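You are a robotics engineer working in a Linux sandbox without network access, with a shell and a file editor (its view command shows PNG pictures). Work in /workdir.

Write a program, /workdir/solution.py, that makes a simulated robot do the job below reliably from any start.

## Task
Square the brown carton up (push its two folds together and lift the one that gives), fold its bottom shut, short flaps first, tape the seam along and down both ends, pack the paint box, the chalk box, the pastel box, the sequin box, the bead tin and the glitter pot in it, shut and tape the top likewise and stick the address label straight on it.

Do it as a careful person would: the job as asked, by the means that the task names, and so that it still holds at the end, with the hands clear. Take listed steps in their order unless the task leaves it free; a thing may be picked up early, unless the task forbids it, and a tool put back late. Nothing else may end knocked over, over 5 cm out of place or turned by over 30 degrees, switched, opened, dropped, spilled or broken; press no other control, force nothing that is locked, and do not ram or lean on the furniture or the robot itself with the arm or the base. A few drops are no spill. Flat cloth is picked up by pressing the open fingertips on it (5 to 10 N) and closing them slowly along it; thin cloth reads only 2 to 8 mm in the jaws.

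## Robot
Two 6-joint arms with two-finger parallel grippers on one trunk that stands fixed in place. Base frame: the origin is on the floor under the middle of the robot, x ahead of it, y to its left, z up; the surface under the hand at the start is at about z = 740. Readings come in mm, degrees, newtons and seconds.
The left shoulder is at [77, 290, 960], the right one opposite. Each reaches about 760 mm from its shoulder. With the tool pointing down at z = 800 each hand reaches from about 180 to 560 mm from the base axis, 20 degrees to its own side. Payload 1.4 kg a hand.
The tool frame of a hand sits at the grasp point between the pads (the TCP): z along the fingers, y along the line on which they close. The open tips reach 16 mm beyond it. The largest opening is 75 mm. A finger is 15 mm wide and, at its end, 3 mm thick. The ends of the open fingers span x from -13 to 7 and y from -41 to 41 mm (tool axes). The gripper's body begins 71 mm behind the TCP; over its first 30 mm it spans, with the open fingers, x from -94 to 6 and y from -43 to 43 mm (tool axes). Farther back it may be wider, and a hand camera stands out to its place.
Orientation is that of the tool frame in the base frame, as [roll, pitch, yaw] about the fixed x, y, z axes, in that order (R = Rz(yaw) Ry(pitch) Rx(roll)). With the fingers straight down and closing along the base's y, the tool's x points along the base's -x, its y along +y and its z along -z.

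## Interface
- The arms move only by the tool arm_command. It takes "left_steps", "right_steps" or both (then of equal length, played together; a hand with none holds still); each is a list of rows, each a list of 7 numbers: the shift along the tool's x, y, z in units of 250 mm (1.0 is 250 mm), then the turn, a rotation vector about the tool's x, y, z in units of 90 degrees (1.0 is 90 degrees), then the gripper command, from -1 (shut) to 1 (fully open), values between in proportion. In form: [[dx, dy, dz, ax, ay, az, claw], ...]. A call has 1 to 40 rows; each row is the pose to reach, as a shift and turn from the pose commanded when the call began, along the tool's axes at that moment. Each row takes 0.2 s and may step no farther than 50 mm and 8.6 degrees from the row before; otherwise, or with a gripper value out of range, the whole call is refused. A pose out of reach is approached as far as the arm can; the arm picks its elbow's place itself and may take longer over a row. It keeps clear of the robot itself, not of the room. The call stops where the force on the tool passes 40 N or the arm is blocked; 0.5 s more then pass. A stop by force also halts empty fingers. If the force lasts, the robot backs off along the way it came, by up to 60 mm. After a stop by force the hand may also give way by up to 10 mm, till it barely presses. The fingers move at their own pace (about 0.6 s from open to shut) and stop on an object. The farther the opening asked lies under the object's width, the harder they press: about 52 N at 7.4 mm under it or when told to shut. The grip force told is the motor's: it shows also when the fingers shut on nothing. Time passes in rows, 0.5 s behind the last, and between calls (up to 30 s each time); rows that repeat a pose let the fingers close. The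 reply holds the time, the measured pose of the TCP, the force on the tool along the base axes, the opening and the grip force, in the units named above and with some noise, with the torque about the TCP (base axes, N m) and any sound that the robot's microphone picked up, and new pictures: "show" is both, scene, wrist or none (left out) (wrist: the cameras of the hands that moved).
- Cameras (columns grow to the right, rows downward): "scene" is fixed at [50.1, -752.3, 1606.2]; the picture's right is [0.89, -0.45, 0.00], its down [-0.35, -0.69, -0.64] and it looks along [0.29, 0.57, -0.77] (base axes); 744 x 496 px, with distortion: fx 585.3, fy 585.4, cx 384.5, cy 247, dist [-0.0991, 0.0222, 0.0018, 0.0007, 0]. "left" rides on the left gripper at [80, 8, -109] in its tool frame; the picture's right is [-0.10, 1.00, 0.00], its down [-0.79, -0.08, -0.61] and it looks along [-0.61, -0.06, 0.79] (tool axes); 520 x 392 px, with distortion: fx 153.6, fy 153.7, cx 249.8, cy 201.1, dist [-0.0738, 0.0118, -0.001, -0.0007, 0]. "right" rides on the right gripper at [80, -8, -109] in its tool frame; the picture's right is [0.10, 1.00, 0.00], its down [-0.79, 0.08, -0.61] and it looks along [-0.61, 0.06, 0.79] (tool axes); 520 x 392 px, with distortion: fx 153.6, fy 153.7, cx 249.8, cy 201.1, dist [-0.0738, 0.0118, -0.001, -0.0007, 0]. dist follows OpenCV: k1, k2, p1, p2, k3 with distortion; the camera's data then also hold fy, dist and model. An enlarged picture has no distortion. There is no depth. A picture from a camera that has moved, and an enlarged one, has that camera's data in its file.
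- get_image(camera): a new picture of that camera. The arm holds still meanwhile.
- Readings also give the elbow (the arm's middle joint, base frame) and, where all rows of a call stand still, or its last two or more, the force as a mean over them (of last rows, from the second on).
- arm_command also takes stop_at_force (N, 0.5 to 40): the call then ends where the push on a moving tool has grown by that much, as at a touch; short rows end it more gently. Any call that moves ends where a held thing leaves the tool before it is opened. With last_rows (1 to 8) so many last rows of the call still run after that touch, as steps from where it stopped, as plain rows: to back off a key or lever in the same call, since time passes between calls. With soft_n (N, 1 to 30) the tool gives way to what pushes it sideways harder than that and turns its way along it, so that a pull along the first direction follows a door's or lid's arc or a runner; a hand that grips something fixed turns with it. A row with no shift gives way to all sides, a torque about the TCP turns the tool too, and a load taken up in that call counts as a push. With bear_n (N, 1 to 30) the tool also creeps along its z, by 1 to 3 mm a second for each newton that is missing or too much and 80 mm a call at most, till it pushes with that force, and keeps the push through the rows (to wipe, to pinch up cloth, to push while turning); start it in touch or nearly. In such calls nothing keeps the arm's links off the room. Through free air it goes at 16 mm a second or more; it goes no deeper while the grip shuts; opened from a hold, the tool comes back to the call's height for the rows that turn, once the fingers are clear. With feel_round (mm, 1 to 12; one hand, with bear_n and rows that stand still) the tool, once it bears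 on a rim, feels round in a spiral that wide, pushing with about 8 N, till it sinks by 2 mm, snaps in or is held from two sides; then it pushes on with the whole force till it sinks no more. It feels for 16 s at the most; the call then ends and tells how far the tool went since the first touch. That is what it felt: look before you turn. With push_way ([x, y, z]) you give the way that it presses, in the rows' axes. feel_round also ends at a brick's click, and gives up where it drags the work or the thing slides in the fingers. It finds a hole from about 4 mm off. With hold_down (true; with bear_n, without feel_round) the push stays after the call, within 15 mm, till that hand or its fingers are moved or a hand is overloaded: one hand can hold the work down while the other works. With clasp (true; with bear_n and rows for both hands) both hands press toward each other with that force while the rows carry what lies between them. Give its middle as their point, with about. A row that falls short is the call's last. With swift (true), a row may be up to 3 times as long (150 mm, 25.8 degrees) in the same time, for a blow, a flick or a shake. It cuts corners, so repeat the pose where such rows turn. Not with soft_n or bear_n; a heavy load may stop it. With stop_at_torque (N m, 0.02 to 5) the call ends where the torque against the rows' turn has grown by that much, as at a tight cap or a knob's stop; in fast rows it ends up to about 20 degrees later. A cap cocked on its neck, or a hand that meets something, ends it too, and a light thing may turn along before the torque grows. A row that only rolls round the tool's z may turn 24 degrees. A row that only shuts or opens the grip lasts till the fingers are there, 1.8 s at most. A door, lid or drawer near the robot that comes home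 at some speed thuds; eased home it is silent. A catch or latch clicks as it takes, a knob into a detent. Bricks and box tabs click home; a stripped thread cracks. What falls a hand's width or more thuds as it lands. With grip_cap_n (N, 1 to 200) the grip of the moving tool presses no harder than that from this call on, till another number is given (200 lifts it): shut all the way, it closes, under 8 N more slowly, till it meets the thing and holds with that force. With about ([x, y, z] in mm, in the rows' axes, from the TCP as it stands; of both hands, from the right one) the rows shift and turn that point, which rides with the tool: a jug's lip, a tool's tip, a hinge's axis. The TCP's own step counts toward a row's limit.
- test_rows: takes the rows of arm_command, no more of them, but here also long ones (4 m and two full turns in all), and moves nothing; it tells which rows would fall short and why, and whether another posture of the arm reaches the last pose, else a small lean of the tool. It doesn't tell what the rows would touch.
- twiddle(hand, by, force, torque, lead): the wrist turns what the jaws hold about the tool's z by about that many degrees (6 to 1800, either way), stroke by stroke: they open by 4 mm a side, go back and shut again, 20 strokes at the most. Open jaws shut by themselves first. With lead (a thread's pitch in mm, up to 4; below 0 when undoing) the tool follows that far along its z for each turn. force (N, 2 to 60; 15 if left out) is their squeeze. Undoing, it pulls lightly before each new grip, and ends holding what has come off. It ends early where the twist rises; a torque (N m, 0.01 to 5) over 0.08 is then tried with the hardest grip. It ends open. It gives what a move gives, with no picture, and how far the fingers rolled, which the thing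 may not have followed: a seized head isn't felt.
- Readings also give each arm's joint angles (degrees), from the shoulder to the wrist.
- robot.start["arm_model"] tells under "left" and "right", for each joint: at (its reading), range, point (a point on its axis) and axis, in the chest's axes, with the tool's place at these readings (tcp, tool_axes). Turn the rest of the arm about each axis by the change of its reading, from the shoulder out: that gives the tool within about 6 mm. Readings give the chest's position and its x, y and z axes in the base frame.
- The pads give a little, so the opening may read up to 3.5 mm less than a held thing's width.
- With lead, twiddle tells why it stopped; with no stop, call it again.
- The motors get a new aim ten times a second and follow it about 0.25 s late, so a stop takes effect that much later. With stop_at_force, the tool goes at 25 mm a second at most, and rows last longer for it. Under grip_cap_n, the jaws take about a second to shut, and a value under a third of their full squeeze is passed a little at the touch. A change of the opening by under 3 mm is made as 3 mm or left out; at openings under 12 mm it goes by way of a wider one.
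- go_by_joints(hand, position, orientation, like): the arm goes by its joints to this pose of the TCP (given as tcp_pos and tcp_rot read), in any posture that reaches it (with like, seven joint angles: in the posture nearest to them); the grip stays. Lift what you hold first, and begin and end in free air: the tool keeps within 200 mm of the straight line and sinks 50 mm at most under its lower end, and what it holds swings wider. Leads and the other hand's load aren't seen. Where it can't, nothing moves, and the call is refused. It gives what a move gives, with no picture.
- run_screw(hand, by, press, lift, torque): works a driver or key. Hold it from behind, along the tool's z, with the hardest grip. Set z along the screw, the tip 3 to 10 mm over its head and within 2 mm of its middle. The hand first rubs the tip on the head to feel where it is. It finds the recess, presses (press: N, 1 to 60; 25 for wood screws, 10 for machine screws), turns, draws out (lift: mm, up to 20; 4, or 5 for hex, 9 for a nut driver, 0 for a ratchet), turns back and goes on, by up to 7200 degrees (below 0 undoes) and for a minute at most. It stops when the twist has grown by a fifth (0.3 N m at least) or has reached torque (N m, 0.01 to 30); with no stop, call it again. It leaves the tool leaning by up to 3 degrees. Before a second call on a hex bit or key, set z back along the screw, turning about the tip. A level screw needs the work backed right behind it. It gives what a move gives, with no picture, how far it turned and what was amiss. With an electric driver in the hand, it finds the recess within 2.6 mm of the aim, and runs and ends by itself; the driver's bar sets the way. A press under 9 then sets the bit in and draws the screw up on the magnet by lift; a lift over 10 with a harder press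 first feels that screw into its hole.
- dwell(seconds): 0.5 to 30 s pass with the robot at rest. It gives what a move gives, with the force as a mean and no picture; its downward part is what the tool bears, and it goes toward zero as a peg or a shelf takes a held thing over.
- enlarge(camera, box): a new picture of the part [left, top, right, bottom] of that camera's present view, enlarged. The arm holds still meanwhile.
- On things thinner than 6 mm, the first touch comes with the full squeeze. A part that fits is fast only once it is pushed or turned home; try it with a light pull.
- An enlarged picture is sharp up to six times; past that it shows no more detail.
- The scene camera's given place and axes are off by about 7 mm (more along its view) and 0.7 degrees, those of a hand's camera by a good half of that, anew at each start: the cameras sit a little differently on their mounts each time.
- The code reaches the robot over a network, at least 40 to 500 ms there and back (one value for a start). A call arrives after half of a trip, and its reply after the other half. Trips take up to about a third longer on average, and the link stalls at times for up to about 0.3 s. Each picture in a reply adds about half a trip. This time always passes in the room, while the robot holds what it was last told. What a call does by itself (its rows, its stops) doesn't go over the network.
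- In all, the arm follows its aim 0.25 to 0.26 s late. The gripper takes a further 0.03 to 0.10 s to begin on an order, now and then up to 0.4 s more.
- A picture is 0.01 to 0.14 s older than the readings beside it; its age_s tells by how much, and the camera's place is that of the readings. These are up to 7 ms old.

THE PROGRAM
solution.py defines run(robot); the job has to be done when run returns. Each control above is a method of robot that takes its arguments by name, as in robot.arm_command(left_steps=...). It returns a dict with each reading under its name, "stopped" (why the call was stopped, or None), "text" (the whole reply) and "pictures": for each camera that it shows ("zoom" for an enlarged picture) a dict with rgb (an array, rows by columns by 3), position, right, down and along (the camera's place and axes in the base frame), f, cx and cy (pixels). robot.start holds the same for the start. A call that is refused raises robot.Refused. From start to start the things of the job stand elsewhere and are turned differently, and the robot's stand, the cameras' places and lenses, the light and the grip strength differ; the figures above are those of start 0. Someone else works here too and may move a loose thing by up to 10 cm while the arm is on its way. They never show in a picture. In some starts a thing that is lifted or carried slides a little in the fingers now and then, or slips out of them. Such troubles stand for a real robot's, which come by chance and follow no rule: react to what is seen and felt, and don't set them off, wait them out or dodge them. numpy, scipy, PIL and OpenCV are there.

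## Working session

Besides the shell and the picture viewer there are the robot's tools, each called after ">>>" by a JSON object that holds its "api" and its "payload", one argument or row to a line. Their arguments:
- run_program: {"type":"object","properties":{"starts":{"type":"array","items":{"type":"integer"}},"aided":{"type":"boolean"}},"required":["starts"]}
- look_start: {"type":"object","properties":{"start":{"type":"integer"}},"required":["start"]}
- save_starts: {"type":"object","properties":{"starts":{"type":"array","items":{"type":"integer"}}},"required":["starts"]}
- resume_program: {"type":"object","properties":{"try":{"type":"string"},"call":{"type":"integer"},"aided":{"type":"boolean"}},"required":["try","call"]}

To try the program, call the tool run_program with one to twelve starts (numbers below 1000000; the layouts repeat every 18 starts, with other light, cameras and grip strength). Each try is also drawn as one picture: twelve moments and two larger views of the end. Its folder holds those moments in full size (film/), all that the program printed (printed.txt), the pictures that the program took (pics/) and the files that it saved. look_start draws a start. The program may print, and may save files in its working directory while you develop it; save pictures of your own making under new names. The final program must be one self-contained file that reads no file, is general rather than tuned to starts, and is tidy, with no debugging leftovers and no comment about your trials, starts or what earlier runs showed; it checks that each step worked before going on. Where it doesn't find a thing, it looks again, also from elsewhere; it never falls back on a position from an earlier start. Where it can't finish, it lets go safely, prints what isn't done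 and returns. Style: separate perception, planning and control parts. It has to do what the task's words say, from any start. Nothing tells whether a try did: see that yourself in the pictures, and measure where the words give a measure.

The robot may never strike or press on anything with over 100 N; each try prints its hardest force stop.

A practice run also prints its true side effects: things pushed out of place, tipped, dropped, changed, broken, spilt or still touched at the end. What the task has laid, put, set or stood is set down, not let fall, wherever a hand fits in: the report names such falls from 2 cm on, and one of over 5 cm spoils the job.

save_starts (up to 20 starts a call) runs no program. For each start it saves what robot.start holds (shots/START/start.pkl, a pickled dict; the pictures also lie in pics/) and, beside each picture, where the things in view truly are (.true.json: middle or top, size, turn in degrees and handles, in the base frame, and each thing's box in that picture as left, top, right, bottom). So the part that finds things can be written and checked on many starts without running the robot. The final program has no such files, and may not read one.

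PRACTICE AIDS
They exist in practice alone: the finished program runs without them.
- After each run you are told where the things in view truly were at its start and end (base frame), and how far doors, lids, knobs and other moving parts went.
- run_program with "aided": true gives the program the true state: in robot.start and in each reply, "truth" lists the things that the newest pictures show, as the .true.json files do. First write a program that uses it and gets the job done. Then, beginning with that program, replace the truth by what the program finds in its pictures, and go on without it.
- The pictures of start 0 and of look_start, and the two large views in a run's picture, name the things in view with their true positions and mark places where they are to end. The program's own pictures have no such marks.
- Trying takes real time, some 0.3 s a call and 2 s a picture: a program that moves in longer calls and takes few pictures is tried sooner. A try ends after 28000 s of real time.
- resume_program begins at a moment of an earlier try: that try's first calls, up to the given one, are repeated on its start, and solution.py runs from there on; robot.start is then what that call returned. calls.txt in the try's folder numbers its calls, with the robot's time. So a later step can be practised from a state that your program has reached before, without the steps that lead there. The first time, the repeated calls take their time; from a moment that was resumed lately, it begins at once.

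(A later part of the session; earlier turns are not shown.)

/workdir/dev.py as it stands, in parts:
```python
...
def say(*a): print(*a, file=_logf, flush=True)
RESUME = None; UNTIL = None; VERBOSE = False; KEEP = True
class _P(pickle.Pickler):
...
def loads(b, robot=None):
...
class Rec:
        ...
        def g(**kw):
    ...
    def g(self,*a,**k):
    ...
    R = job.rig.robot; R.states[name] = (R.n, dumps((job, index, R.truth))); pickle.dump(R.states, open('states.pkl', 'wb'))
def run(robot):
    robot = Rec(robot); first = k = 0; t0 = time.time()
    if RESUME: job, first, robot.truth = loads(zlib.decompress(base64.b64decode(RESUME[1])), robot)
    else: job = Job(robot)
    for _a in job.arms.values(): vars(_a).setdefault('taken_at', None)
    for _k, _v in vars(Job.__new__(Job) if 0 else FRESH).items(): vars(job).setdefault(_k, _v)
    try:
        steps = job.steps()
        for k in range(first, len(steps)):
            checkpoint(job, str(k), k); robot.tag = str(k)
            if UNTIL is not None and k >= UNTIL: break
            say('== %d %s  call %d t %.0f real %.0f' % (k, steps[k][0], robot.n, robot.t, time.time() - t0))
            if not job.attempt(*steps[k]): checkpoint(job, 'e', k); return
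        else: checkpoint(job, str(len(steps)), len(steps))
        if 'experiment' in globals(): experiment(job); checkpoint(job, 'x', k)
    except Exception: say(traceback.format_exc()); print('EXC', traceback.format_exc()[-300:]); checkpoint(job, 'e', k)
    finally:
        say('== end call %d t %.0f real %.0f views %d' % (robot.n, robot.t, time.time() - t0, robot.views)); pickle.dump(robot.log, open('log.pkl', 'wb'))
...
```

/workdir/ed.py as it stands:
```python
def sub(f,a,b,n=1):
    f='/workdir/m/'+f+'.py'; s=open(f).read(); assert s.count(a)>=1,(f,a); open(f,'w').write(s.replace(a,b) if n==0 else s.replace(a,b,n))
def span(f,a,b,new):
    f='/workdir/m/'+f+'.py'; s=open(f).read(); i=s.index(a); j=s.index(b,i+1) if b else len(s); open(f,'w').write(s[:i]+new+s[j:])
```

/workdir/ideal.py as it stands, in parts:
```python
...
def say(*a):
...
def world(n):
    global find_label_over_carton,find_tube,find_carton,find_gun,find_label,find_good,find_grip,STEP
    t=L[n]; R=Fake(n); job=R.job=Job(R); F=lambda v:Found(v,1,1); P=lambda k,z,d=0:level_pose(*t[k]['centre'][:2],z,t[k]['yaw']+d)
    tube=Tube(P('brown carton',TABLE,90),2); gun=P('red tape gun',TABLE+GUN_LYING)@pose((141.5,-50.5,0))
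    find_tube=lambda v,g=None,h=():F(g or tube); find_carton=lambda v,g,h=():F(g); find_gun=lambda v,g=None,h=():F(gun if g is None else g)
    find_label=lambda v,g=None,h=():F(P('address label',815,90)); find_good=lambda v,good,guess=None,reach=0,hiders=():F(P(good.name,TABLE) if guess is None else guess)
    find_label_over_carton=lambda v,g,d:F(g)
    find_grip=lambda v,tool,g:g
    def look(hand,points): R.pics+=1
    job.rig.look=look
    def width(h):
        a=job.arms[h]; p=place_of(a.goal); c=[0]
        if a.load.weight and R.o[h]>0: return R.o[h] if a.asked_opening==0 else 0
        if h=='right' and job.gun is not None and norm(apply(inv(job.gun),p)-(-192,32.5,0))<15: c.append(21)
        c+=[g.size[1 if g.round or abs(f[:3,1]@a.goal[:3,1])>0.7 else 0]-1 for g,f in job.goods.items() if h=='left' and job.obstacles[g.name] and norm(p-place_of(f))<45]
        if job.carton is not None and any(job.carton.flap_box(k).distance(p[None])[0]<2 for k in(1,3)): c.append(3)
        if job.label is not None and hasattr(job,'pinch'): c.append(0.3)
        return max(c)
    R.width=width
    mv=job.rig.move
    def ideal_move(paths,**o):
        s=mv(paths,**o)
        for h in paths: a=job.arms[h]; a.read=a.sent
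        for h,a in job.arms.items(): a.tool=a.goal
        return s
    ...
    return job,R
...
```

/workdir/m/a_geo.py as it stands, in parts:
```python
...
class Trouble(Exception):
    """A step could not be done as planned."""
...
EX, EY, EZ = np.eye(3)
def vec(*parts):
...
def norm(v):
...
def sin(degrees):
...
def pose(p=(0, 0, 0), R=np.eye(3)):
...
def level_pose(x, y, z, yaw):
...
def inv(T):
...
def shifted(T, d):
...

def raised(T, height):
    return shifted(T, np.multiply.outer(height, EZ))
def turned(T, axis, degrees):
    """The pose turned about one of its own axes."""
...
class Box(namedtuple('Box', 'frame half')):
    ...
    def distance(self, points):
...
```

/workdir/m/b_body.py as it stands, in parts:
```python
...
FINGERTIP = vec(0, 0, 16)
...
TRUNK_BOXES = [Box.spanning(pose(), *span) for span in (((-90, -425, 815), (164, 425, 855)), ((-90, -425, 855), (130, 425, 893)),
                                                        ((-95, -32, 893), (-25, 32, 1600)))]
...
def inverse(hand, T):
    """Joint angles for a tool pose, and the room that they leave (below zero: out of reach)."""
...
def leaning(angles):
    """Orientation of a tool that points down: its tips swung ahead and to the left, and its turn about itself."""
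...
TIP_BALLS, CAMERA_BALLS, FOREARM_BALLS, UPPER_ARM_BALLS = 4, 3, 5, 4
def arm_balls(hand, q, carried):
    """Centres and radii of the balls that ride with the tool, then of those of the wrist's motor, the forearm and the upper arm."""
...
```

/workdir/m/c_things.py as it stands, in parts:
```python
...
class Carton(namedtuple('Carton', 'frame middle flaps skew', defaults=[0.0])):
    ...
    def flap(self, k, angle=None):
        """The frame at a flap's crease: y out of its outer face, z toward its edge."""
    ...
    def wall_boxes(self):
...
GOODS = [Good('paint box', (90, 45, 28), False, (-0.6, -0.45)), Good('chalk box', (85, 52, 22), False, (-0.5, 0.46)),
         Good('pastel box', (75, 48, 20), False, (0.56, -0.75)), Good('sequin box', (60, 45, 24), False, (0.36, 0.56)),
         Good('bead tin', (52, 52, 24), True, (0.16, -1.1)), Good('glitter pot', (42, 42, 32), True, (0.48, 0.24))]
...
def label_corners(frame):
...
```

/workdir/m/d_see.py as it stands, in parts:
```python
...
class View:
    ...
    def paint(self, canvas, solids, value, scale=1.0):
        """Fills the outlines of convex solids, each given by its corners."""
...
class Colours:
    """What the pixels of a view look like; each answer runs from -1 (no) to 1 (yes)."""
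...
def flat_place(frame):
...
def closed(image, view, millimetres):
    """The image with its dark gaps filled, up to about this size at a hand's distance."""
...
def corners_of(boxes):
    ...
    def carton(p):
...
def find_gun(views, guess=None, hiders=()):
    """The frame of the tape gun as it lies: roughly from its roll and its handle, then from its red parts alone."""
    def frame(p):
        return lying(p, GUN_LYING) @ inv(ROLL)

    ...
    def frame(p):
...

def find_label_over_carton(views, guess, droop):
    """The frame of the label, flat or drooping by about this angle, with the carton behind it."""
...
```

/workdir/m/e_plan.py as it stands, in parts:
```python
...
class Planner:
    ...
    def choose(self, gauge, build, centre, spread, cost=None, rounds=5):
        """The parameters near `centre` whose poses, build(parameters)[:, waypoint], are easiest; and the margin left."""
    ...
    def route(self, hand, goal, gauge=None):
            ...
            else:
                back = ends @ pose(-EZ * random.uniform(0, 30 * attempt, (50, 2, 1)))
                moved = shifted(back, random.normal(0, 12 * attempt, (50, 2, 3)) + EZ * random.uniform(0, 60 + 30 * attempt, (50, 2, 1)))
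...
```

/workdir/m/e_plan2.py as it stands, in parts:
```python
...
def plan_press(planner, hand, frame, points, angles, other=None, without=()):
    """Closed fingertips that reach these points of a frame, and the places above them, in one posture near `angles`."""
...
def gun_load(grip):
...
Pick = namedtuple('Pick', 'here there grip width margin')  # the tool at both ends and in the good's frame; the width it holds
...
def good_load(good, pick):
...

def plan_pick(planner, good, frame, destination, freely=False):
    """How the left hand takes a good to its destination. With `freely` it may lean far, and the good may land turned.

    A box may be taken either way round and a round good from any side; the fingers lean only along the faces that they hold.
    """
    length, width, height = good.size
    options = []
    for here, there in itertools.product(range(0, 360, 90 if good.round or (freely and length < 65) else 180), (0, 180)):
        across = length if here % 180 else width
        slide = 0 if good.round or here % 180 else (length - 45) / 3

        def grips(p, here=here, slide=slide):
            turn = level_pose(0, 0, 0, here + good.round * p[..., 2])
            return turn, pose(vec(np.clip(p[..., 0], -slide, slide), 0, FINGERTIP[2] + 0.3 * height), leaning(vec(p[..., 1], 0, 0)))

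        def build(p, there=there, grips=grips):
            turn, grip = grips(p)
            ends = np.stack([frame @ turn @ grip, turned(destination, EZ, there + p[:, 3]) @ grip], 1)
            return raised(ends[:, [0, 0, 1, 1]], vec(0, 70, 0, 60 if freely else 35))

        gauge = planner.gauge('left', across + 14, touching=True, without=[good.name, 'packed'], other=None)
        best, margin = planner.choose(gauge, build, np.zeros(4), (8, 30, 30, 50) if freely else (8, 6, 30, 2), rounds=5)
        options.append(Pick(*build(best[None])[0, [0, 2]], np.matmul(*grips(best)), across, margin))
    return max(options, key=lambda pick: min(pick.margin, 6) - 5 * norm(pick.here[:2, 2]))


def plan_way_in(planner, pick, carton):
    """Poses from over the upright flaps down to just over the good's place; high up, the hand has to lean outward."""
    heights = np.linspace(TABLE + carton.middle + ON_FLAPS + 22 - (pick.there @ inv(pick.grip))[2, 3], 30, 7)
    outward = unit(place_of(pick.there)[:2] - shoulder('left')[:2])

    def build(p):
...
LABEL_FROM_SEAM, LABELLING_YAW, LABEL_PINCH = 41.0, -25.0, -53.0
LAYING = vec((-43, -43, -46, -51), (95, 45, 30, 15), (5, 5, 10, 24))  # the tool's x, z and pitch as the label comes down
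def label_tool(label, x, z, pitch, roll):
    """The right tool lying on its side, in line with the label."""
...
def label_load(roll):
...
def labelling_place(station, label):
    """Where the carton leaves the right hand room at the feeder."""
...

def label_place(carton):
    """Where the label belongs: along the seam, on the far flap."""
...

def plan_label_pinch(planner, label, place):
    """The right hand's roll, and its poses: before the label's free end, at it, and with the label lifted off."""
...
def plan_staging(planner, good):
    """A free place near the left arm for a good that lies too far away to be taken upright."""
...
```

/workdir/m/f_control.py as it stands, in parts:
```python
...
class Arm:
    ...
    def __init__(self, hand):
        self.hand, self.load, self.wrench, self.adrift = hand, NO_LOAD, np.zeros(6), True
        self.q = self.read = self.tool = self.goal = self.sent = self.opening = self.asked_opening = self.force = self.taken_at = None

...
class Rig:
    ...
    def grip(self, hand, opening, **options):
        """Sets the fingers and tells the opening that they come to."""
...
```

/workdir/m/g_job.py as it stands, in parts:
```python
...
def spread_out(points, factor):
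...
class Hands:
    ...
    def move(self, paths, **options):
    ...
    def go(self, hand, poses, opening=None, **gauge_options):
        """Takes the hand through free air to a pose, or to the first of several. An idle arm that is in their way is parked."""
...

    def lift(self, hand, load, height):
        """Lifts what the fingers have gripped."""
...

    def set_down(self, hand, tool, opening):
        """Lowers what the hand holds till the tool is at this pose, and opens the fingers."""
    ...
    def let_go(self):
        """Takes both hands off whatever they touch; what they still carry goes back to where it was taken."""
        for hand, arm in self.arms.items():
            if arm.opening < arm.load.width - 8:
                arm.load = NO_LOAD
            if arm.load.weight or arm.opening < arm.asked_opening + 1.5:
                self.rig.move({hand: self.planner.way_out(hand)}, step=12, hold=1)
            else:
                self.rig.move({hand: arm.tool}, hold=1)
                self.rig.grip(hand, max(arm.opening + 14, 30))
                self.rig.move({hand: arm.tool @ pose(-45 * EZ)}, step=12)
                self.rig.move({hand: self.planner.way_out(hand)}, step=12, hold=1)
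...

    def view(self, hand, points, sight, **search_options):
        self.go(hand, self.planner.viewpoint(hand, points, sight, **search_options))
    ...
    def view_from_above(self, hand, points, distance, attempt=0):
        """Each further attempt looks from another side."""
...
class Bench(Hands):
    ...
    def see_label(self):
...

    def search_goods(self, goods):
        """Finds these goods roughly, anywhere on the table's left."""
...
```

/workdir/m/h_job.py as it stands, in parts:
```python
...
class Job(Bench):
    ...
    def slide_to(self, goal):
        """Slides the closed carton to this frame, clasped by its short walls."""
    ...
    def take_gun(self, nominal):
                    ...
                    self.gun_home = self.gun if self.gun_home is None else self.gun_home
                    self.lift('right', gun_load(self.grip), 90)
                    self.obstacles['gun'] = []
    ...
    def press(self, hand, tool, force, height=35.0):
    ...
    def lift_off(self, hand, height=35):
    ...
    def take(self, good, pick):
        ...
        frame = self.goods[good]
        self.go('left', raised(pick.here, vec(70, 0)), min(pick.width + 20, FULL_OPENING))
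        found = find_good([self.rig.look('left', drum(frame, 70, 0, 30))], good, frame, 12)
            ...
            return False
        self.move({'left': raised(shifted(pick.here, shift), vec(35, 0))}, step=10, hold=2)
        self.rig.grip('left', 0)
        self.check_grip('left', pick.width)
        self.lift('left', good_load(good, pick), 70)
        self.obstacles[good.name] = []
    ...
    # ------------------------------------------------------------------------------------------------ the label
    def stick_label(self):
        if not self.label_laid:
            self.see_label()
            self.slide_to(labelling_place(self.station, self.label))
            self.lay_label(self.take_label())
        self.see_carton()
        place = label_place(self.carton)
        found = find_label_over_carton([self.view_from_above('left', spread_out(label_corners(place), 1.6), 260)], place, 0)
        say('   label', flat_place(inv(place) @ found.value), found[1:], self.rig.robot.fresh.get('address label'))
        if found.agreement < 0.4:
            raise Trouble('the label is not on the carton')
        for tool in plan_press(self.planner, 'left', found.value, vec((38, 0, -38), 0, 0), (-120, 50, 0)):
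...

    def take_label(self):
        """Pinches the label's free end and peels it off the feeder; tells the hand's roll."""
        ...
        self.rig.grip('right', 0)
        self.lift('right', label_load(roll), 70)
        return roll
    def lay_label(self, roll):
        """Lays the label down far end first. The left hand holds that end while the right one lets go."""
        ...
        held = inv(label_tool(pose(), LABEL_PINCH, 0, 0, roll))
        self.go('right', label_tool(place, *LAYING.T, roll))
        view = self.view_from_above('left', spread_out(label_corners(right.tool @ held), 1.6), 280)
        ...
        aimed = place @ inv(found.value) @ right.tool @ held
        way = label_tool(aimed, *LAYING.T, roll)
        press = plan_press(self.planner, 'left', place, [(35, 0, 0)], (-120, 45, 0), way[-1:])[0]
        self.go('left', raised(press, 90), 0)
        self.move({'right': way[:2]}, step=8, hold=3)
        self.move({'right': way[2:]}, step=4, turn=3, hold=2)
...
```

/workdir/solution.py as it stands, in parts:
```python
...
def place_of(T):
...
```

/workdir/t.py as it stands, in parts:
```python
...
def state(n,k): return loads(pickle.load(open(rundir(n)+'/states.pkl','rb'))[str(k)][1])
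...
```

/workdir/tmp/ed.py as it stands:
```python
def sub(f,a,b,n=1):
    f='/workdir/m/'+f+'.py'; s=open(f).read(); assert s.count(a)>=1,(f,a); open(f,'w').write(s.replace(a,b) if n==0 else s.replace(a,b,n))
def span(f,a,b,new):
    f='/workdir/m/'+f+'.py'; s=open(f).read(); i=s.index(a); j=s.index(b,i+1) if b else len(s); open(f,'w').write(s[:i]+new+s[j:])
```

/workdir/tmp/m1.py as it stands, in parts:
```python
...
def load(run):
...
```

View /workdir/tmp/a.png

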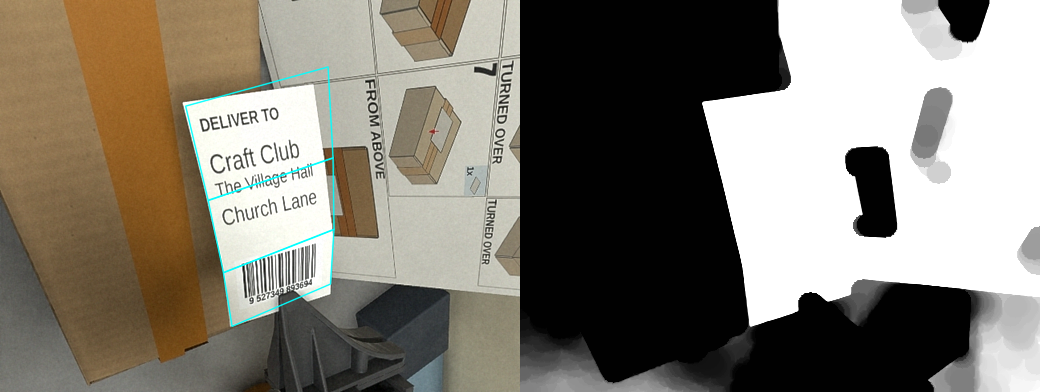

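```bash
cd /workdir && ./py - <<'E'
from ed import *
span('d_see','def find_label_over_carton','    def frame(p):\n        return guess @ level_pose','''def find_label_over_carton(views, carton, guess, droop):
    """The frame of the label, flat or drooping by about this angle, as it stands out against the carton."""
    def paper(view):
        colours = Colours(view)
        pale = np.clip((0.2 - norm(colours.tint)) / 0.05, -1, 1)
        marks = closed(np.minimum(pale, np.clip((colours.light / np.percentile(colours.light, 90) - 0.6) / 0.1, -1, 1)), view, 14)
        return marks * view.paint(np.zeros_like(marks), [np.concatenate(corners_of(carton.wall_boxes()))], 1)

''')
span('e_plan2','def label_place(carton):','def plan_label_pinch','''def label_place(carton, side=1):
    """Where the label belongs: along the seam, on the far flap. Side -1 is the near flap."""
    return carton.frame @ level_pose(side * LABEL_FROM_SEAM, 0, carton.top, 90)


''')
span('h_job','    def stick_label(self):','    def take_label(self):','''    def stick_label(self):
        if not self.label_laid:
            self.see_label()
            self.slide_to(labelling_place(self.station, self.label))
            self.lay_label(self.take_label())
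        label = self.see_label_over_carton(label_place(self.carton), 0)
        for tool in plan_press(self.planner, 'left', label, vec((38, 0, -38), 0, 0), (-120, 50, 0)):
            self.press('left', tool, 8)
            self.lift_off('left')

''')
span('h_job',"        self.go('right', label_tool(place, *LAYING.T, roll))","        way = label_tool(aimed",'''        self.go('right', label_tool(label_place(self.carton, -1), *LAYING[0], roll))
        aimed = place @ inv(self.see_label_over_carton(right.tool @ held, 8)) @ right.tool @ held
''')
sub('h_job',"""        self.go('left', raised(press, 90), 0)
        self.move({'right': way[:2]}""","""        self.go('right', way)
        self.go('left', raised(press, 90), 0)
        self.move({'right': way[:2]}""")
sub('g_job','''    def search_goods(self, goods):''','''    def see_label_over_carton(self, guess, droop):
        views = []
        for attempt in range(self.ATTEMPTS):
            views.append(self.view_from_above('left', spread_out(label_corners(guess), 1.7), 260, attempt))
            found = find_label_over_carton(views, self.carton, guess, droop) if attempt else None
            say('   label', found and (flat_place(inv(guess) @ found.value), flat_place(found.value), found[1:]), self.rig.robot.fresh.get('address label'))
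            if found and found.agreement > 0.5:
                return found.value
        raise Trouble('the label is not over the carton')

    def search_goods(self, goods):''')
E
sed -i 's/find_label_over_carton=lambda v,g,d:F(g)/find_label_over_carton=lambda v,c,g,d:F(g)/' ideal.py
./py - <<'E'
from t import *
for S,k in ((13,'e'),):
    job=state((82,S),k)[0]
    print({g.name:flat_place(f) for g,f in job.goods.items()}, flat_place(job.carton.frame))
E
python3 - <<'E'
import pickle
L=pickle.load(open('/workdir/tmp/layouts.pkl','rb'))
print(list(L)[:20] if isinstance(L,dict) else len(L))
for n in range(18):
    try: t=L[n]
    except: continue
    print(n,[(k[:5],[int(v) for v in t[k]['centre'][:2]]) for k in t if k.split()[-1] in('box','tin','pot') and (t[k]['centre'][0]<260 or t[k]['centre'][0]>640)])
S=pickle.load(open('/workdir/tmp/sheets.pkl','rb')); print(len(S))
E
```

```text
{'paint box': array([569. , 251.8,  88.7]), 'chalk box': array([203.4, 195.6, 112.4]), 'pastel box': array([222.5, 298.5,  24.9]), 'sequin box': array([491.8, 214.1, 168.3]), 'bead tin': array([420.3, 289. ,  -3.5]), 'glitter pot': array([409.7, 195.5,  -7.5])} [ 363.8 -205.2  -28.4]
[0, 1, 2, 3, 4, 5, 6, 7, 8, 9, 10, 11, 12, 13, 14, 15, 16, 17]
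0 [('chalk', [224, 132]), ('paste', [233, 252])]
1 [('sequi', [646, 139])]
2 [('bead ', [655, 336])]
3 [('glitt', [692, 393])]
4 [('glitt', [677, 190])]
5 []
6 []
7 [('sequi', [727, 240])]
8 [('sequi', [677, 294])]
9 [('paste', [258, 305])]
10 []
11 [('chalk', [229, 241])]
12 []
13 [('chalk', [205, 190]), ('paste', [222, 298])]
14 [('chalk', [222, 117])]
15 [('bead ', [726, 270])]
16 [('glitt', [644, 314])]
17 [('bead ', [716, 414])]
14
```

```bash
cd /workdir && grep -n "def leaning" -A6 m/a_geo.py; ./py - <<'E'
from ed import *
span('e_plan2','def plan_pick(','def plan_way_in','''def plan_pick(planner, good, frame, destination, freely=False):
    """How the left hand takes a good to its destination.

    A box may be taken either way round and a round good from any side; the fingers lean only along the faces that they hold.
    With `freely` they may lean far, and a little sideways, which tips the good as they shut; and it may land turned.
    """
    length, width, height = good.size
    options = []
    for here, there in itertools.product(range(0, 360, 90 if good.round or (freely and length < 65) else 180), (0, 180)):
        across = length if here % 180 else width
        slide = 0 if good.round or here % 180 else (length - 45) / 3

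        def grips(p, here=here, across=across, slide=slide):
            sideways = np.clip(p[..., 4], -12, 12) * freely
            tips = np.maximum(0.3 * height, 3 + (across + 20) / 2 * np.abs(sin(sideways)))
            point = vec(np.clip(p[..., 0], -slide, slide), 0, FINGERTIP[2] + tips)
            return [level_pose(0, 0, 0, here + good.round * p[..., 2])] + [pose(point, leaning(vec(p[..., 1], s, 0))) for s in (sideways, 0)]

        def build(p, there=there, grips=grips):
            turn, taken, held = grips(p)
            ends = np.stack([frame @ turn @ taken, turned(destination, EZ, there + p[:, 3]) @ held], 1)
            return raised(ends[:, [0, 0, 1, 1]], vec(0, 70, 0, 60 if freely else 35))

        gauge = planner.gauge('left', across + 14, touching=True, without=[good.name, 'packed'], other=None)
        best, margin = planner.choose(gauge, build, np.zeros(5), (8, 30, 30, 50, 4) if freely else (8, 6, 30, 2, 1), rounds=5)
        turn, _, held = grips(best)
        options.append(Pick(*build(best[None])[0, [0, 2]], turn @ held, across, margin))
    return max(options, key=lambda pick: min(pick.margin, 6) - 5 * norm(pick.here[:2, 2]))


''')
E
./py - <<'E'
from t import *
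job=state((82,13),'e')[0]; g=GOODS[1]
for fr in (0,1):
    p=plan_pick(job.planner,g,job.goods[g],plan_staging(job.planner,g),bool(fr)); print(p.margin,p.here[:3,2]*57,p.here[:3,1],p.there[:3,2]*57)
S=pickle.load(open('/workdir/tmp/sheets.pkl','rb')); print(S)
L=pickle.load(open('/workdir/tmp/layouts.pkl','rb')); print(L[14].keys())
for n in range(18): print(n, L[n]['address label']['centre'][:2], [ (k,v['centre']) for k,v in L[n].items() if 'sheet' in k or 'instr' in k])
E
ls shots
```

```text
-20.942398500478866 [ -0.5   1.2 -57. ] [0.9 0.4 0. ] [ -1.3   0.  -57. ]
-10.43138964026976 [-18.4  21.1 -49.7] [ 0.9  0.4 -0.1] [  8.7 -25.4 -50.3]
{0: (np.float64(539.1280178615535), np.float64(-148.50390978222464), 0), 1: (577.0, -144.0, 0), 2: (603.0, -63.0, 0), 3: (646.0, 9.0, 0), 4: (np.float64(641.2175008988779), np.float64(-166.10138678851519), 0), 5: (np.float64(567.3526045524683), np.float64(19.230658919758085), 0), 6: (619.0, 52.0, 0), 7: (np.float64(702.1087938714949), np.float64(-90.88327116367874), 0), 8: (658.0, -2.0, 0), 9: (588.0, -90.0, 0), 10: (588.0, -40.0, 0), 13: (537.0, -95.0, 0), 14: (538.0, -140.0, 0), 17: (626.0, 40.0, 0)}
dict_keys(['brown carton', 'paint box', 'brown carton inside', 'chalk box', 'pastel box', 'sequin box', 'bead tin', 'glitter pot', 'address label', 'brown carton front bottom flap', 'brown carton left wall', 'brown carton left bottom flap', 'wooden gift tray', 'brown carton back wall', 'brown carton back bottom flap', 'brown carton front top flap'])
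0 [602.0, -460.0] []
1 [642.0, -438.0] []
2 [668.0, -367.0] []
3 [711.0, -349.0] []
4 [681.0, -525.0] []
5 [650.0, -284.0] []
6 [684.0, -284.0] []
7 [749.0, -414.0] []
8 [723.0, -356.0] []
9 [653.0, -460.0] []
10 [653.0, -410.0] []
11 [603.0, -360.0] []
12 [728.0, -326.0] []
13 [602.0, -434.0] []
14 [603.0, -510.0] []
15 [663.0, -337.0] []
16 [730.0, -405.0] []
17 [691.0, -325.0] []
0
1
10
11
12
13
14
15
16
17
2
3
4
5
6
7
8
9
```

```bash
cd /workdir && sed -n '/^def tool_axes/,/^def tip_at/p' m/*.py; sed -n '/^def hand_balls/,/^def arm_balls/p' m/b_body.py; grep -n "TRUNK_BOXES =" -A3 m/b_body.py; ./py - <<'E'
from t import *
job=state((82,13),'e')[0]; g=GOODS[1]
p=plan_pick(job.planner,g,job.goods[g],plan_staging(job.planner,g),True)
P=raised(np.array([p.here,p.here,p.there,p.there]),vec(0,70,0,60))
q,room=inverse('left',P); G=job.planner.gauge('left',66,touching=True,without=[g.name,'packed'],other=None)
print(room,G(q),q.round())
c,r=arm_balls('left',q[0],G.carried)
for n,bs in list(job.obstacles.items())+[('trunk',TRUNK_BOXES)]:
    for b in bs:
        d=b.distance(c)-r
        if d.min()<25 and n!=g.name: print(n,d.min().round(),d.argmin(),c[d.argmin()].round(),r[d.argmin()])
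print(len(G.carried),TIP_BALLS)
E
```

```text
def tool_axes(angles):
    """Tool orientation from the fingers' heading, downward pitch and roll (0: camera underneath)."""
    angles = np.asarray(angles, float)
    return rot(EZ, angles[..., 0]) @ rot(EY, angles[..., 1]) @ rot(EX, angles[..., 2]) @ TOOL_AXES


def leaning(angles):
    """Orientation of a tool that points down: its tips swung ahead and to the left, and its turn about itself."""
    angles = np.asarray(angles, float)
    return rot(EY, -angles[..., 0]) @ rot(EX, angles[..., 1]) @ rot(EZ, angles[..., 2]) @ tool_axes((0, 90, 0))


def tip_at(points, axes):
def hand_balls(opening):
    """The gripper as balls (x, y, z, radius) in the tool frame: fingertips first, the camera last."""
    finger = [(0.5, 1.5, 11, 5), (-5, 3, -2, 10), (-7, 6, -20, 14), (-28, 6, -23, 13), (-12, 8, -45, 19), (-45, 8, -42, 16),
              (-72, 8, -54, 13), (-45, 8, -62, 18), (-87, 8, -64, 11)]
    balls = [(x, s * (opening / 2 + y), z, r) for x, y, z, r in finger for s in (1, -1)]
    balls += [(x, y, -86, 17) for x in (-79, -44, -9) for y in (-28, 0, 28)]
    balls += [(-44, 0, z, 32) for z in (-112, -140, -168)] + [(18, 0, -122, 11), (48, 0, -122, 11), (85, 0, -122, 23)]
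    return np.array(balls, float)


WRIST_MOTOR = vec((0, -30), 0, 54)
TIP_BALLS, CAMERA_BALLS, FOREARM_BALLS, UPPER_ARM_BALLS = 4, 3, 5, 4


def arm_balls(hand, q, carried):
14:TRUNK_BOXES = [Box.spanning(pose(), *span) for span in (((-90, -425, 815), (164, 425, 855)), ((-90, -425, 855), (130, 425, 893)),
15-                                                        ((-95, -32, 893), (-25, 32, 1600)))]
16-
17-
[36.8 23.5 30.3 28.6] [ -5.9 -10.4  15.4  42.4] [[ 45.  41. 117.  51.  92. -20.]
 [ 45.  30. 115.  64.  92. -20.]
 [-28.  60.  74.  50.  62.  80.]
 [-28.  53.  72.  59.  62.  80.]]
trunk 10.0 9 [191. 139. 804.] 19.0
trunk 22.0 43 [ 74. 286. 960.] 45.0
33 4
```

```bash
cd /workdir && grep -n "def raised" -B1 -A4 m/a_geo.py; grep -n "pose(-45 \* EZ)\|pose(-EZ" m/*.py; ./py - <<'E'
from ed import *
sub('a_geo','def raised(','''def backed(T, distance):
    """The tool pose drawn back along its fingers."""
    return T @ pose(-np.asarray(distance, float)[..., None] * EZ)


def raised(''')
sub('e_plan2','''            ends = np.stack([frame @ turn @ taken, turned(destination, EZ, there + p[:, 3]) @ held], 1)
            return raised(ends[:, [0, 0, 1, 1]], vec(0, 70, 0, 60 if freely else 35))
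''','''            start, end = frame @ turn @ taken, turned(destination, EZ, there + p[:, 3]) @ held
            return np.stack([start, backed(start, 70), end, raised(end, 60 if freely else 35)], 1)
''')
sub('h_job',"self.go('left', raised(pick.here, vec(70, 0)), min(","self.go('left', backed(pick.here, vec(70, 0)), min(")
sub('h_job',"raised(shifted(pick.here, shift), vec(35, 0))","backed(shifted(pick.here, shift), vec(35, 0))")
sub('h_job',"self.lift('left', good_load(good, pick), 70)","self.lift('left', good_load(good, pick), -70 * pick.here[:3, 2])")
sub('h_job',"gun_load(self.grip), 90)","gun_load(self.grip), 90 * EZ)")
sub('h_job',"label_load(roll), 70)","label_load(roll), 70 * EZ)")
span('g_job','    def lift(self, hand, load, height):','    def set_down','''    def lift(self, hand, load, way):
        """Lifts what the fingers have gripped."""
        arm = self.arms[hand]
        arm.load, arm.way_back = load, shifted(arm.goal, (way, 0 * way))
        self.move({hand: shifted(arm.goal, (way / 5, way))}, step=9, hold=1)

''')
span('g_job','        for hand, arm in self.arms.items():\n            if arm.load.weight:\n                self.go','    def view(self','''        for hand, arm in self.arms.items():
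            if arm.load.weight:
                self.go(hand, arm.way_back)
                self.set_down(hand, arm.way_back[1], arm.opening + 20)
                self.move({hand: arm.way_back[0]}, step=12)
            self.rig.grip(hand, 0)

''')
sub('g_job','arm.tool @ pose(-45 * EZ)','backed(arm.tool, 45)')
sub('e_plan','ends @ pose(-EZ * random.uniform(0, 30 * attempt, (50, 2, 1)))','backed(ends, random.uniform(0, 30 * attempt, (50, 2)))')
sub('f_control','self.taken_at','self.way_back')
E
sed -i "s/setdefault('taken_at'/setdefault('way_back'/" dev.py
./py - <<'E'
from t import *
job=state((82,13),'e')[0]; g=GOODS[1]
for fr in (0,1):
    p=plan_pick(job.planner,g,job.goods[g],plan_staging(job.planner,g),bool(fr)); print(p.margin,p.here[:3,2]*57,p.here[:3,1],p.there[:3,2]*57)
S=pickle.load(open('/workdir/tmp/sheets.pkl','rb'))
for n,r in ((11,82),(12,82)): S[n]=(*state((r,n),2)[0].sheet[:2,3],0)
S[15]=(598,10,0); S[16]=(665,-60,0)
pickle.dump(S,open('/workdir/tmp/sheets.pkl','wb'))
E
LIM=-6 ./id 13,14,15,16,17 0,8,10,11,12
```

```text
116-
117:def raised(T, height):
118-    return shifted(T, np.multiply.outer(height, EZ))
119-
120-
121-def turned(T, axis, degrees):
m/e_plan.py:144:                back = ends @ pose(-EZ * random.uniform(0, 30 * attempt, (50, 2, 1)))
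m/g_job.py:76:                self.rig.move({hand: arm.tool @ pose(-45 * EZ)}, step=12)
-20.942398500478866 [ -0.5   1.2 -57. ] [0.9 0.4 0. ] [ -1.3   0.  -57. ]
-2.6735253410551536 [-14.8  33.7 -43.5] [ 0.9  0.4 -0. ] [ 20.4 -30.6 -43.5]
Traceback (most recent call last):
  File "/workdir/ideal.py", line 73, in <module>
    job,R=world(n); t0=time.time(); print('layout',n)
          ~~~~~^^^
  File "/workdir/ideal.py", line 35, in world
    tube=Tube(P('brown carton',TABLE,90),2); gun=P('red tape gun',TABLE+GUN_LYING)@pose((141.5,-50.5,0))
                                                 ~^^^^^^^^^^^^^^^^^^^^^^^^^^^^^^^^
  File "/workdir/ideal.py", line 34, in <lambda>
    t=L[n]; R=Fake(n); job=R.job=Job(R); F=lambda v:Found(v,1,1); P=lambda k,z,d=0:level_pose(*t[k]['centre'][:2],z,t[k]['yaw']+d)
                                                                                               ~^^^
KeyError: 'red tape gun'
layout 0
8    pick -0.21382592024054148 45 [  5.   -0.3 -56.8]
9    pick -8.371535499269338 52 [ -1.5   1.9 -57. ]
9    stage -8.359269395288017 52 [ -0.4   2.8 -56.9]
9    stage 11.775189269078993 52 [ -9.6  10.9 -55.1]
9    pick -3.106905227518876 52 [ -3.   -0.  -56.9]
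10    pick -0.4630083068619335 48 [ -4.8   4.1 -56.6]
12    pick -11.97032043767385 52 [  1.  -14.1 -55.2]
12    stage 6.929439949241107 52 [  7.6 -26.4 -49.9]
12    pick -2.2695188963521673 52 [ -0.9   2.8 -56.9]
  station [ 391.1 -100. ] calls 518 rows 5271 pics 133 121s
layout 8
8    pick -1.9694173881693047 45 [  3.5   8.6 -56.2]
9    pick -3.9471688761905916 52 [ -0.2   0.  -57. ]
10    pick -0.7839174639596322 48 [ -0.9  -1.1 -57. ]
11    pick -31.46893142682144 45 [ 16.6  -6.4 -54.1]
11    stage 10.733772092736473 45 [ 35.9 -11.8 -42.7]
12    pick -2.722525558960672 52 [  5.3  12.9 -55.3]
  station [425. -40.] calls 484 rows 4954 pics 127 102s
Traceback (most recent call last):
  File "/workdir/ideal.py", line 73, in <module>
    job,R=world(n); t0=time.time(); print('layout',n)
          ~~~~~^^^
  File "/workdir/ideal.py", line 35, in world
    tube=Tube(P('brown carton',TABLE,90),2); gun=P('red tape gun',TABLE+GUN_LYING)@pose((141.5,-50.5,0))
                                                 ~^^^^^^^^^^^^^^^^^^^^^^^^^^^^^^^^
  File "/workdir/ideal.py", line 34, in <lambda>
    t=L[n]; R=Fake(n); job=R.job=Job(R); F=lambda v:Found(v,1,1); P=lambda k,z,d=0:level_pose(*t[k]['centre'][:2],z,t[k]['yaw']+d)
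                                                                                               ~^^^
KeyError: 'red tape gun'
```

```bash
cd /workdir && cat > mk <<'X'
#!/bin/bash
# ./mk [extra.py ...]   env: R="run.start:state ..."  U=until
cd /workdir; cat m/*.py dev.py "$@" > solution.py
[ -n "$U" ] && echo "UNTIL = $U" >> solution.py
echo "VERBOSE = True" >> solution.py; [ -n "$W" ] && echo "WATCH = ($W); SNAP = ${SN:-0}" >> solution.py
[ -n "$R" ] && python3 - $R <<'P'
import sys,pickle,zlib,base64,glob
out=[]
for a in sys.argv[1:]:
    t,k,*u=a.split(':'); t,s=(t+'.*').split('.')[:2]; d=glob.glob(f'/workdir/runs/{int(t):03d}_start{s}')[0]
    n,b=pickle.load(open(d+'/states.pkl','rb'))[k]
    out.append((n,base64.b64encode(zlib.compress(b)).decode(),int(u[0]) if u else None)); print('resume',d.split('/')[-1],n)
open('/workdir/solution.py','a').write('\nRESUMES=%r\n'%out)
P
python3 -m py_compile solution.py; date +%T
X
python3 - <<'E'
s=open('/workdir/dev.py').read()
s=s.replace("RESUME = None; UNTIL","RESUMES = []; RESUME = None; UNTIL")
s=s.replace("""def run(robot):
    robot = Rec(robot);""","""def run(robot):
    global RESUME, UNTIL
    if RESUMES:
        RESUME = min(RESUMES, key=lambda r: sum(norm(place_of(a.read) - robot.start.get(h + '_tcp_pos', place_of(a.read))) for h, a in loads(zlib.decompress(base64.b64decode(r[1])))[0].arms.items()))
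        UNTIL = RESUME[2] or UNTIL
    robot = Rec(robot);""")
open('/workdir/dev.py','w').write(s)
E
R="82.9:18 82.10:2:4 82.12:2:4 82.11:18" ./mk
```

```text
resume 082_start9 674
resume 082_start10 56
resume 082_start12 56
resume 082_start11 667
03:49:52
```

>>> {"api": "resume_program", "payload": {
  "try": "082_start9",
  "call": 674,
  "aided": true
}}

```text
start 9: the program ran to its end; ended at 1849 s after 55 calls; force stops 0; side effects: none; picture: runs/083_start9/film.png
truly, at the start (base frame, mm): brown carton middle [398.0, -30.0, 742.0], turned -90.0 degrees; paint box middle [517.0, 277.0, 754.0], turned 116.0 degrees; brown carton inside top [353.0, -30.0, 828.0], turned -90.0 degrees; chalk box middle [270.0, 192.0, 751.0], turned -172.0 degrees; pastel box middle [258.0, 305.0, 750.0], turned 17.0 degrees; sequin box middle [610.0, 275.0, 752.0], turned 21.0 degrees; bead tin middle [583.0, 175.0, 752.0], turned 49.0 degrees; glitter pot middle [414.0, 323.0, 756.0], turned 107.0 degrees; address label middle [653.0, -460.0, 815.0], turned -90.0 degrees; brown carton front bottom flap middle [304.0, -30.0, 742.0], turned to 0.0 degrees (shut 90.0, open 0.0); brown carton left bottom flap middle [308.0, 5.0, 749.0], turned to 0.0 degrees (shut 90.0, open 0.0); brown carton back bottom flap middle [304.0, -200.0, 752.0], turned to 0.0 degrees (shut 90.0, open 0.0); brown carton left wall middle [398.0, 5.0, 749.0], turned to 2.0 degrees (shut 90.0, open 0.0); brown carton right bottom flap middle [308.0, -235.0, 745.0], turned to -0.0 degrees (shut 90.0, open 0.0); brown carton back wall middle [398.0, -200.0, 752.0], turned to 178.0 degrees (shut 90.0, open 0.0); brown carton right wall middle [398.0, -235.0, 745.0], turned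 to 2.0 degrees (shut 90.0, open 0.0)
truly, at the end (base frame, mm): brown carton middle [498.0, -93.0, 792.0], turned -114.0 degrees; paint box middle [447.0, -74.0, 761.0], turned 64.0 degrees; brown carton inside top [419.0, -57.0, 748.0], turned -114.0 degrees; chalk box middle [382.0, -45.0, 758.0], turned -118.0 degrees; pastel box middle [382.0, -47.0, 779.0], turned 62.0 degrees; sequin box middle [449.0, -75.0, 787.0], turned 66.0 degrees; bead tin middle [446.0, -74.0, 811.0], turned 62.0 degrees; glitter pot middle [385.0, -44.0, 805.0], turned 56.0 degrees; address label middle [450.0, -78.0, 845.0], turned -24.0 degrees; brown carton front top flap middle [459.0, -75.0, 843.0], turned to 90.3 degrees (shut 90.0, open 0.0); brown carton right top flap middle [384.0, -131.0, 839.0], turned to 90.1 degrees (shut 90.0, open 0.0); brown carton back top flap middle [377.0, -44.0, 843.0], turned to 89.9 degrees (shut 90.0, open 0.0); brown carton left top flap middle [452.0, 12.0, 839.0], turned to 90.0 degrees (shut 90.0, open 0.0); brown carton right wall middle [368.0, -171.0, 792.0], turned to 87.8 degrees (shut 90.0, open 0.0); brown carton back wall middle [338.0, -27.0, 792.0], turned to 92.2 degrees (shut 90.0, open 0.0); brown carton front bottom flap middle [459.0, -75.0, 742.0], turned to 90.0 degrees (shut 90.0, open 0.0)
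truly, parts that move: brown carton front bottom flap turns from 90 (shut) to 0 (open) degrees: 0 at the start, 0 to 90.3 on the way, 90 at the end; brown carton left bottom flap turns from 90 (shut) to 0 (open) degrees: 0 at the start, 0 to 148.8 on the way, 89.7 at the end; brown carton back bottom flap turns from 90 (shut) to 0 (open) degrees: 0 at the start, 0 to 90.3 on the way, 90 at the end; brown carton left wall turns from 90 (shut) to 0 (open) degrees: 2 at the start, 2 to 106.5 on the way, 87.8 at the end; brown carton right bottom flap turns from 90 (shut) to 0 (open) degrees: -0 at the start, -0 to 145.3 on the way, 89.7 at the end; brown carton back wall turns from 90 (shut) to 0 (open) degrees: 178 at the start, 45 to 178 on the way, 92.2 at the end; brown carton right wall turns from 90 (shut) to 0 (open) degrees: 2 at the start, 2 to 135 on the way, 87.8 at the end; brown carton back top flap turns from 90 (shut) to 0 (open) degrees: 0 at the start, 0 to 90.3 on the way, 89.9 at the end
```

>>> {"api": "resume_program", "payload": {
  "try": "082_start10",
  "call": 56,
  "aided": true
}}

```text
start 10: the program ran to its end; ended at 348 s after 77 calls; force stops 1, the hardest at 40 N; side effects: none; picture: runs/084_start10/film.png
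truly, at the start (base frame, mm): brown carton middle [398.0, 20.0, 742.0], turned -90.0 degrees; paint box middle [433.0, 220.0, 754.0], turned -3.0 degrees; brown carton inside top [353.0, 20.0, 828.0], turned -90.0 degrees; chalk box middle [358.0, 409.0, 751.0], turned 3.0 degrees; pastel box middle [310.0, 254.0, 750.0], turned 59.0 degrees; sequin box middle [439.0, 323.0, 752.0], turned -130.0 degrees; bead tin middle [565.0, 347.0, 752.0], turned 28.0 degrees; glitter pot middle [623.0, 232.0, 756.0], turned 5.0 degrees; address label middle [653.0, -410.0, 815.0], turned -90.0 degrees; wooden gift tray middle [299.0, 580.0, 755.0], turned -90.0 degrees; brown carton back bottom flap middle [304.0, -150.0, 752.0], turned to 0.0 degrees (shut 90.0, open 0.0); brown carton front bottom flap middle [304.0, 20.0, 742.0], turned to 0.0 degrees (shut 90.0, open 0.0); brown carton left bottom flap middle [308.0, 55.0, 749.0], turned to 0.0 degrees (shut 90.0, open 0.0); brown carton back wall middle [398.0, -150.0, 752.0], turned to 178.0 degrees (shut 90.0, open 0.0); round tape measure middle [344.0, 758.0, 752.0], turned 90.0 degrees; ribbon roll middle [170.0, 758.0, 753.0], turned 90.0 degrees
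truly, at the end (base frame, mm): brown carton middle [332.0, -27.0, 876.0], turned -94.0 degrees; paint box middle [433.0, 220.0, 754.0], turned -3.0 degrees; brown carton inside top [419.0, -33.0, 921.0], turned -94.0 degrees; chalk box middle [358.0, 409.0, 751.0], turned 3.0 degrees; pastel box middle [310.0, 254.0, 750.0], turned 59.0 degrees; sequin box middle [439.0, 323.0, 752.0], turned -130.0 degrees; bead tin middle [565.0, 347.0, 752.0], turned 28.0 degrees; glitter pot middle [623.0, 232.0, 756.0], turned 5.0 degrees; address label middle [653.0, -410.0, 815.0], turned -90.0 degrees; brown carton right bottom flap middle [409.0, -163.0, 966.0], turned to -0.0 degrees (shut 90.0, open 0.0); brown carton front bottom flap middle [332.0, -27.0, 970.0], turned to 0.3 degrees (shut 90.0, open 0.0); brown carton left bottom flap middle [427.0, 80.0, 966.0], turned to 0.0 degrees (shut 90.0, open 0.0); brown carton back bottom flap middle [503.0, -56.0, 970.0], turned to 0.0 degrees (shut 90.0, open 0.0); brown carton right wall middle [409.0, -163.0, 876.0], turned to 84.1 degrees (shut 90.0, open 0.0); brown carton left wall middle [427.0, 80.0, 876.0], turned to 84.1 degrees (shut 90.0, open 0.0); brown carton back wall middle [503.0, -56.0, 876.0], turned to 95.9 degrees (shut 90.0, open 0.0)
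truly, parts that move: brown carton back bottom flap turns from 90 (shut) to 0 (open) degrees: 0 at the start, 0 to 0 on the way, 0 at the end; brown carton front bottom flap turns from 90 (shut) to 0 (open) degrees: 0 at the start, 0 to 0.3 on the way, 0.3 at the end; brown carton left bottom flap turns from 90 (shut) to 0 (open) degrees: 0 at the start, 0 to 0 on the way, 0 at the end; brown carton back wall turns from 90 (shut) to 0 (open) degrees: 178 at the start, 45 to 178 on the way, 95.9 at the end; brown carton left wall turns from 90 (shut) to 0 (open) degrees: 2 at the start, 2 to 96.9 on the way, 84.1 at the end; brown carton back top flap turns from 90 (shut) to 0 (open) degrees: 0 at the start, 0 to 0 on the way, 0 at the end; brown carton front top flap turns from 90 (shut) to 0 (open) degrees: 0 at the start, 0 to 0.1 on the way, 0.1 at the end; brown carton left top flap turns from 90 (shut) to 0 (open) degrees: 0 at the start, 0 to 0 on the way, 0 at the end
Trying to square the carton up: a move was stopped: stopped in row 9 (left hand): the force on the tool passed its limit at 40 N (the readings are from after the stop); the commanded pose is now the measured one
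```

>>> {"api": "resume_program", "payload": {
  "try": "082_start12",
  "call": 56,
  "aided": true
}}

```text
start 12: the program ran to its end; ended at 379 s after 108 calls; force stops 0; side effects: none; picture: runs/085_start12/film.png
truly, at the start (base frame, mm): paint box middle [503.0, 244.0, 754.0], turned 0.0 degrees; brown carton inside top [393.0, 86.0, 828.0], turned -101.0 degrees; chalk box middle [419.0, 392.0, 751.0], turned 24.0 degrees; pastel box middle [368.0, 496.0, 750.0], turned 21.0 degrees; sequin box middle [587.0, 509.0, 752.0], turned 92.0 degrees; bead tin middle [538.0, 368.0, 752.0], turned 152.0 degrees; glitter pot middle [630.0, 355.0, 756.0], turned -166.0 degrees; address label middle [728.0, -326.0, 815.0], turned -77.0 degrees; brown carton back bottom flap middle [314.0, -73.0, 752.0], turned to 0.0 degrees (shut 90.0, open 0.0); brown carton right bottom flap middle [311.0, -108.0, 745.0], turned to -0.0 degrees (shut 90.0, open 0.0); brown carton back wall middle [406.0, -90.0, 752.0], turned to 178.0 degrees (shut 90.0, open 0.0); brown carton front bottom flap middle [345.0, 94.0, 742.0], turned to 0.0 degrees (shut 90.0, open 0.0); brown carton right wall middle [399.0, -124.0, 745.0], turned to 2.0 degrees (shut 90.0, open 0.0); brown carton left bottom flap middle [355.0, 128.0, 749.0], turned to 0.0 degrees (shut 90.0, open 0.0); brown carton left wall middle [443.0, 112.0, 749.0], turned to 2.0 degrees (shut 90.0, open 0.0); brown carton back top flap middle [498.0, -107.0, 752.0], turned to 0.0 degrees (shut 90.0, open 0.0)
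truly, at the end (base frame, mm): brown carton middle [336.0, -35.0, 876.0], turned -96.0 degrees; paint box middle [507.0, 249.0, 754.0], turned -3.0 degrees; brown carton inside top [422.0, -45.0, 921.0], turned -96.0 degrees; chalk box middle [419.0, 392.0, 751.0], turned 24.0 degrees; pastel box middle [368.0, 496.0, 750.0], turned 21.0 degrees; sequin box middle [587.0, 509.0, 752.0], turned 92.0 degrees; glitter pot middle [630.0, 355.0, 756.0], turned -166.0 degrees; address label middle [728.0, -326.0, 815.0], turned -77.0 degrees; brown carton front bottom flap middle [336.0, -35.0, 970.0], turned to 0.1 degrees (shut 90.0, open 0.0); brown carton right bottom flap middle [409.0, -158.0, 966.0], turned to -0.0 degrees (shut 90.0, open 0.0); brown carton left bottom flap middle [436.0, 84.0, 966.0], turned to 0.0 degrees (shut 90.0, open 0.0); brown carton back bottom flap middle [509.0, -39.0, 970.0], turned to 0.0 degrees (shut 90.0, open 0.0); brown carton right wall middle [409.0, -158.0, 876.0], turned to 95.1 degrees (shut 90.0, open 0.0); brown carton left wall middle [436.0, 84.0, 876.0], turned to 95.1 degrees (shut 90.0, open 0.0); brown carton back wall middle [509.0, -39.0, 876.0], turned to 84.9 degrees (shut 90.0, open 0.0); brown carton right top flap middle [409.0, -158.0, 787.0], turned to -0.0 degrees (shut 90.0, open 0.0)
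truly, parts that move: brown carton back bottom flap turns from 90 (shut) to 0 (open) degrees: 0 at the start, 0 to 0 on the way, 0 at the end; brown carton right bottom flap turns from 90 (shut) to 0 (open) degrees: -0 at the start, -0 to -0 on the way, -0 at the end; brown carton back wall turns from 90 (shut) to 0 (open) degrees: 178 at the start, 45 to 178 on the way, 84.9 at the end; brown carton front bottom flap turns from 90 (shut) to 0 (open) degrees: 0 at the start, 0 to 0.1 on the way, 0.1 at the end; brown carton right wall turns from 90 (shut) to 0 (open) degrees: 2 at the start, 2 to 135 on the way, 95.1 at the end; brown carton left bottom flap turns from 90 (shut) to 0 (open) degrees: 0 at the start, 0 to 0 on the way, 0 at the end; brown carton left wall turns from 90 (shut) to 0 (open) degrees: 2 at the start, 2 to 98.6 on the way, 95.1 at the end; brown carton back top flap turns from 90 (shut) to 0 (open) degrees: 0 at the start, 0 to 0 on the way, 0 at the end
```

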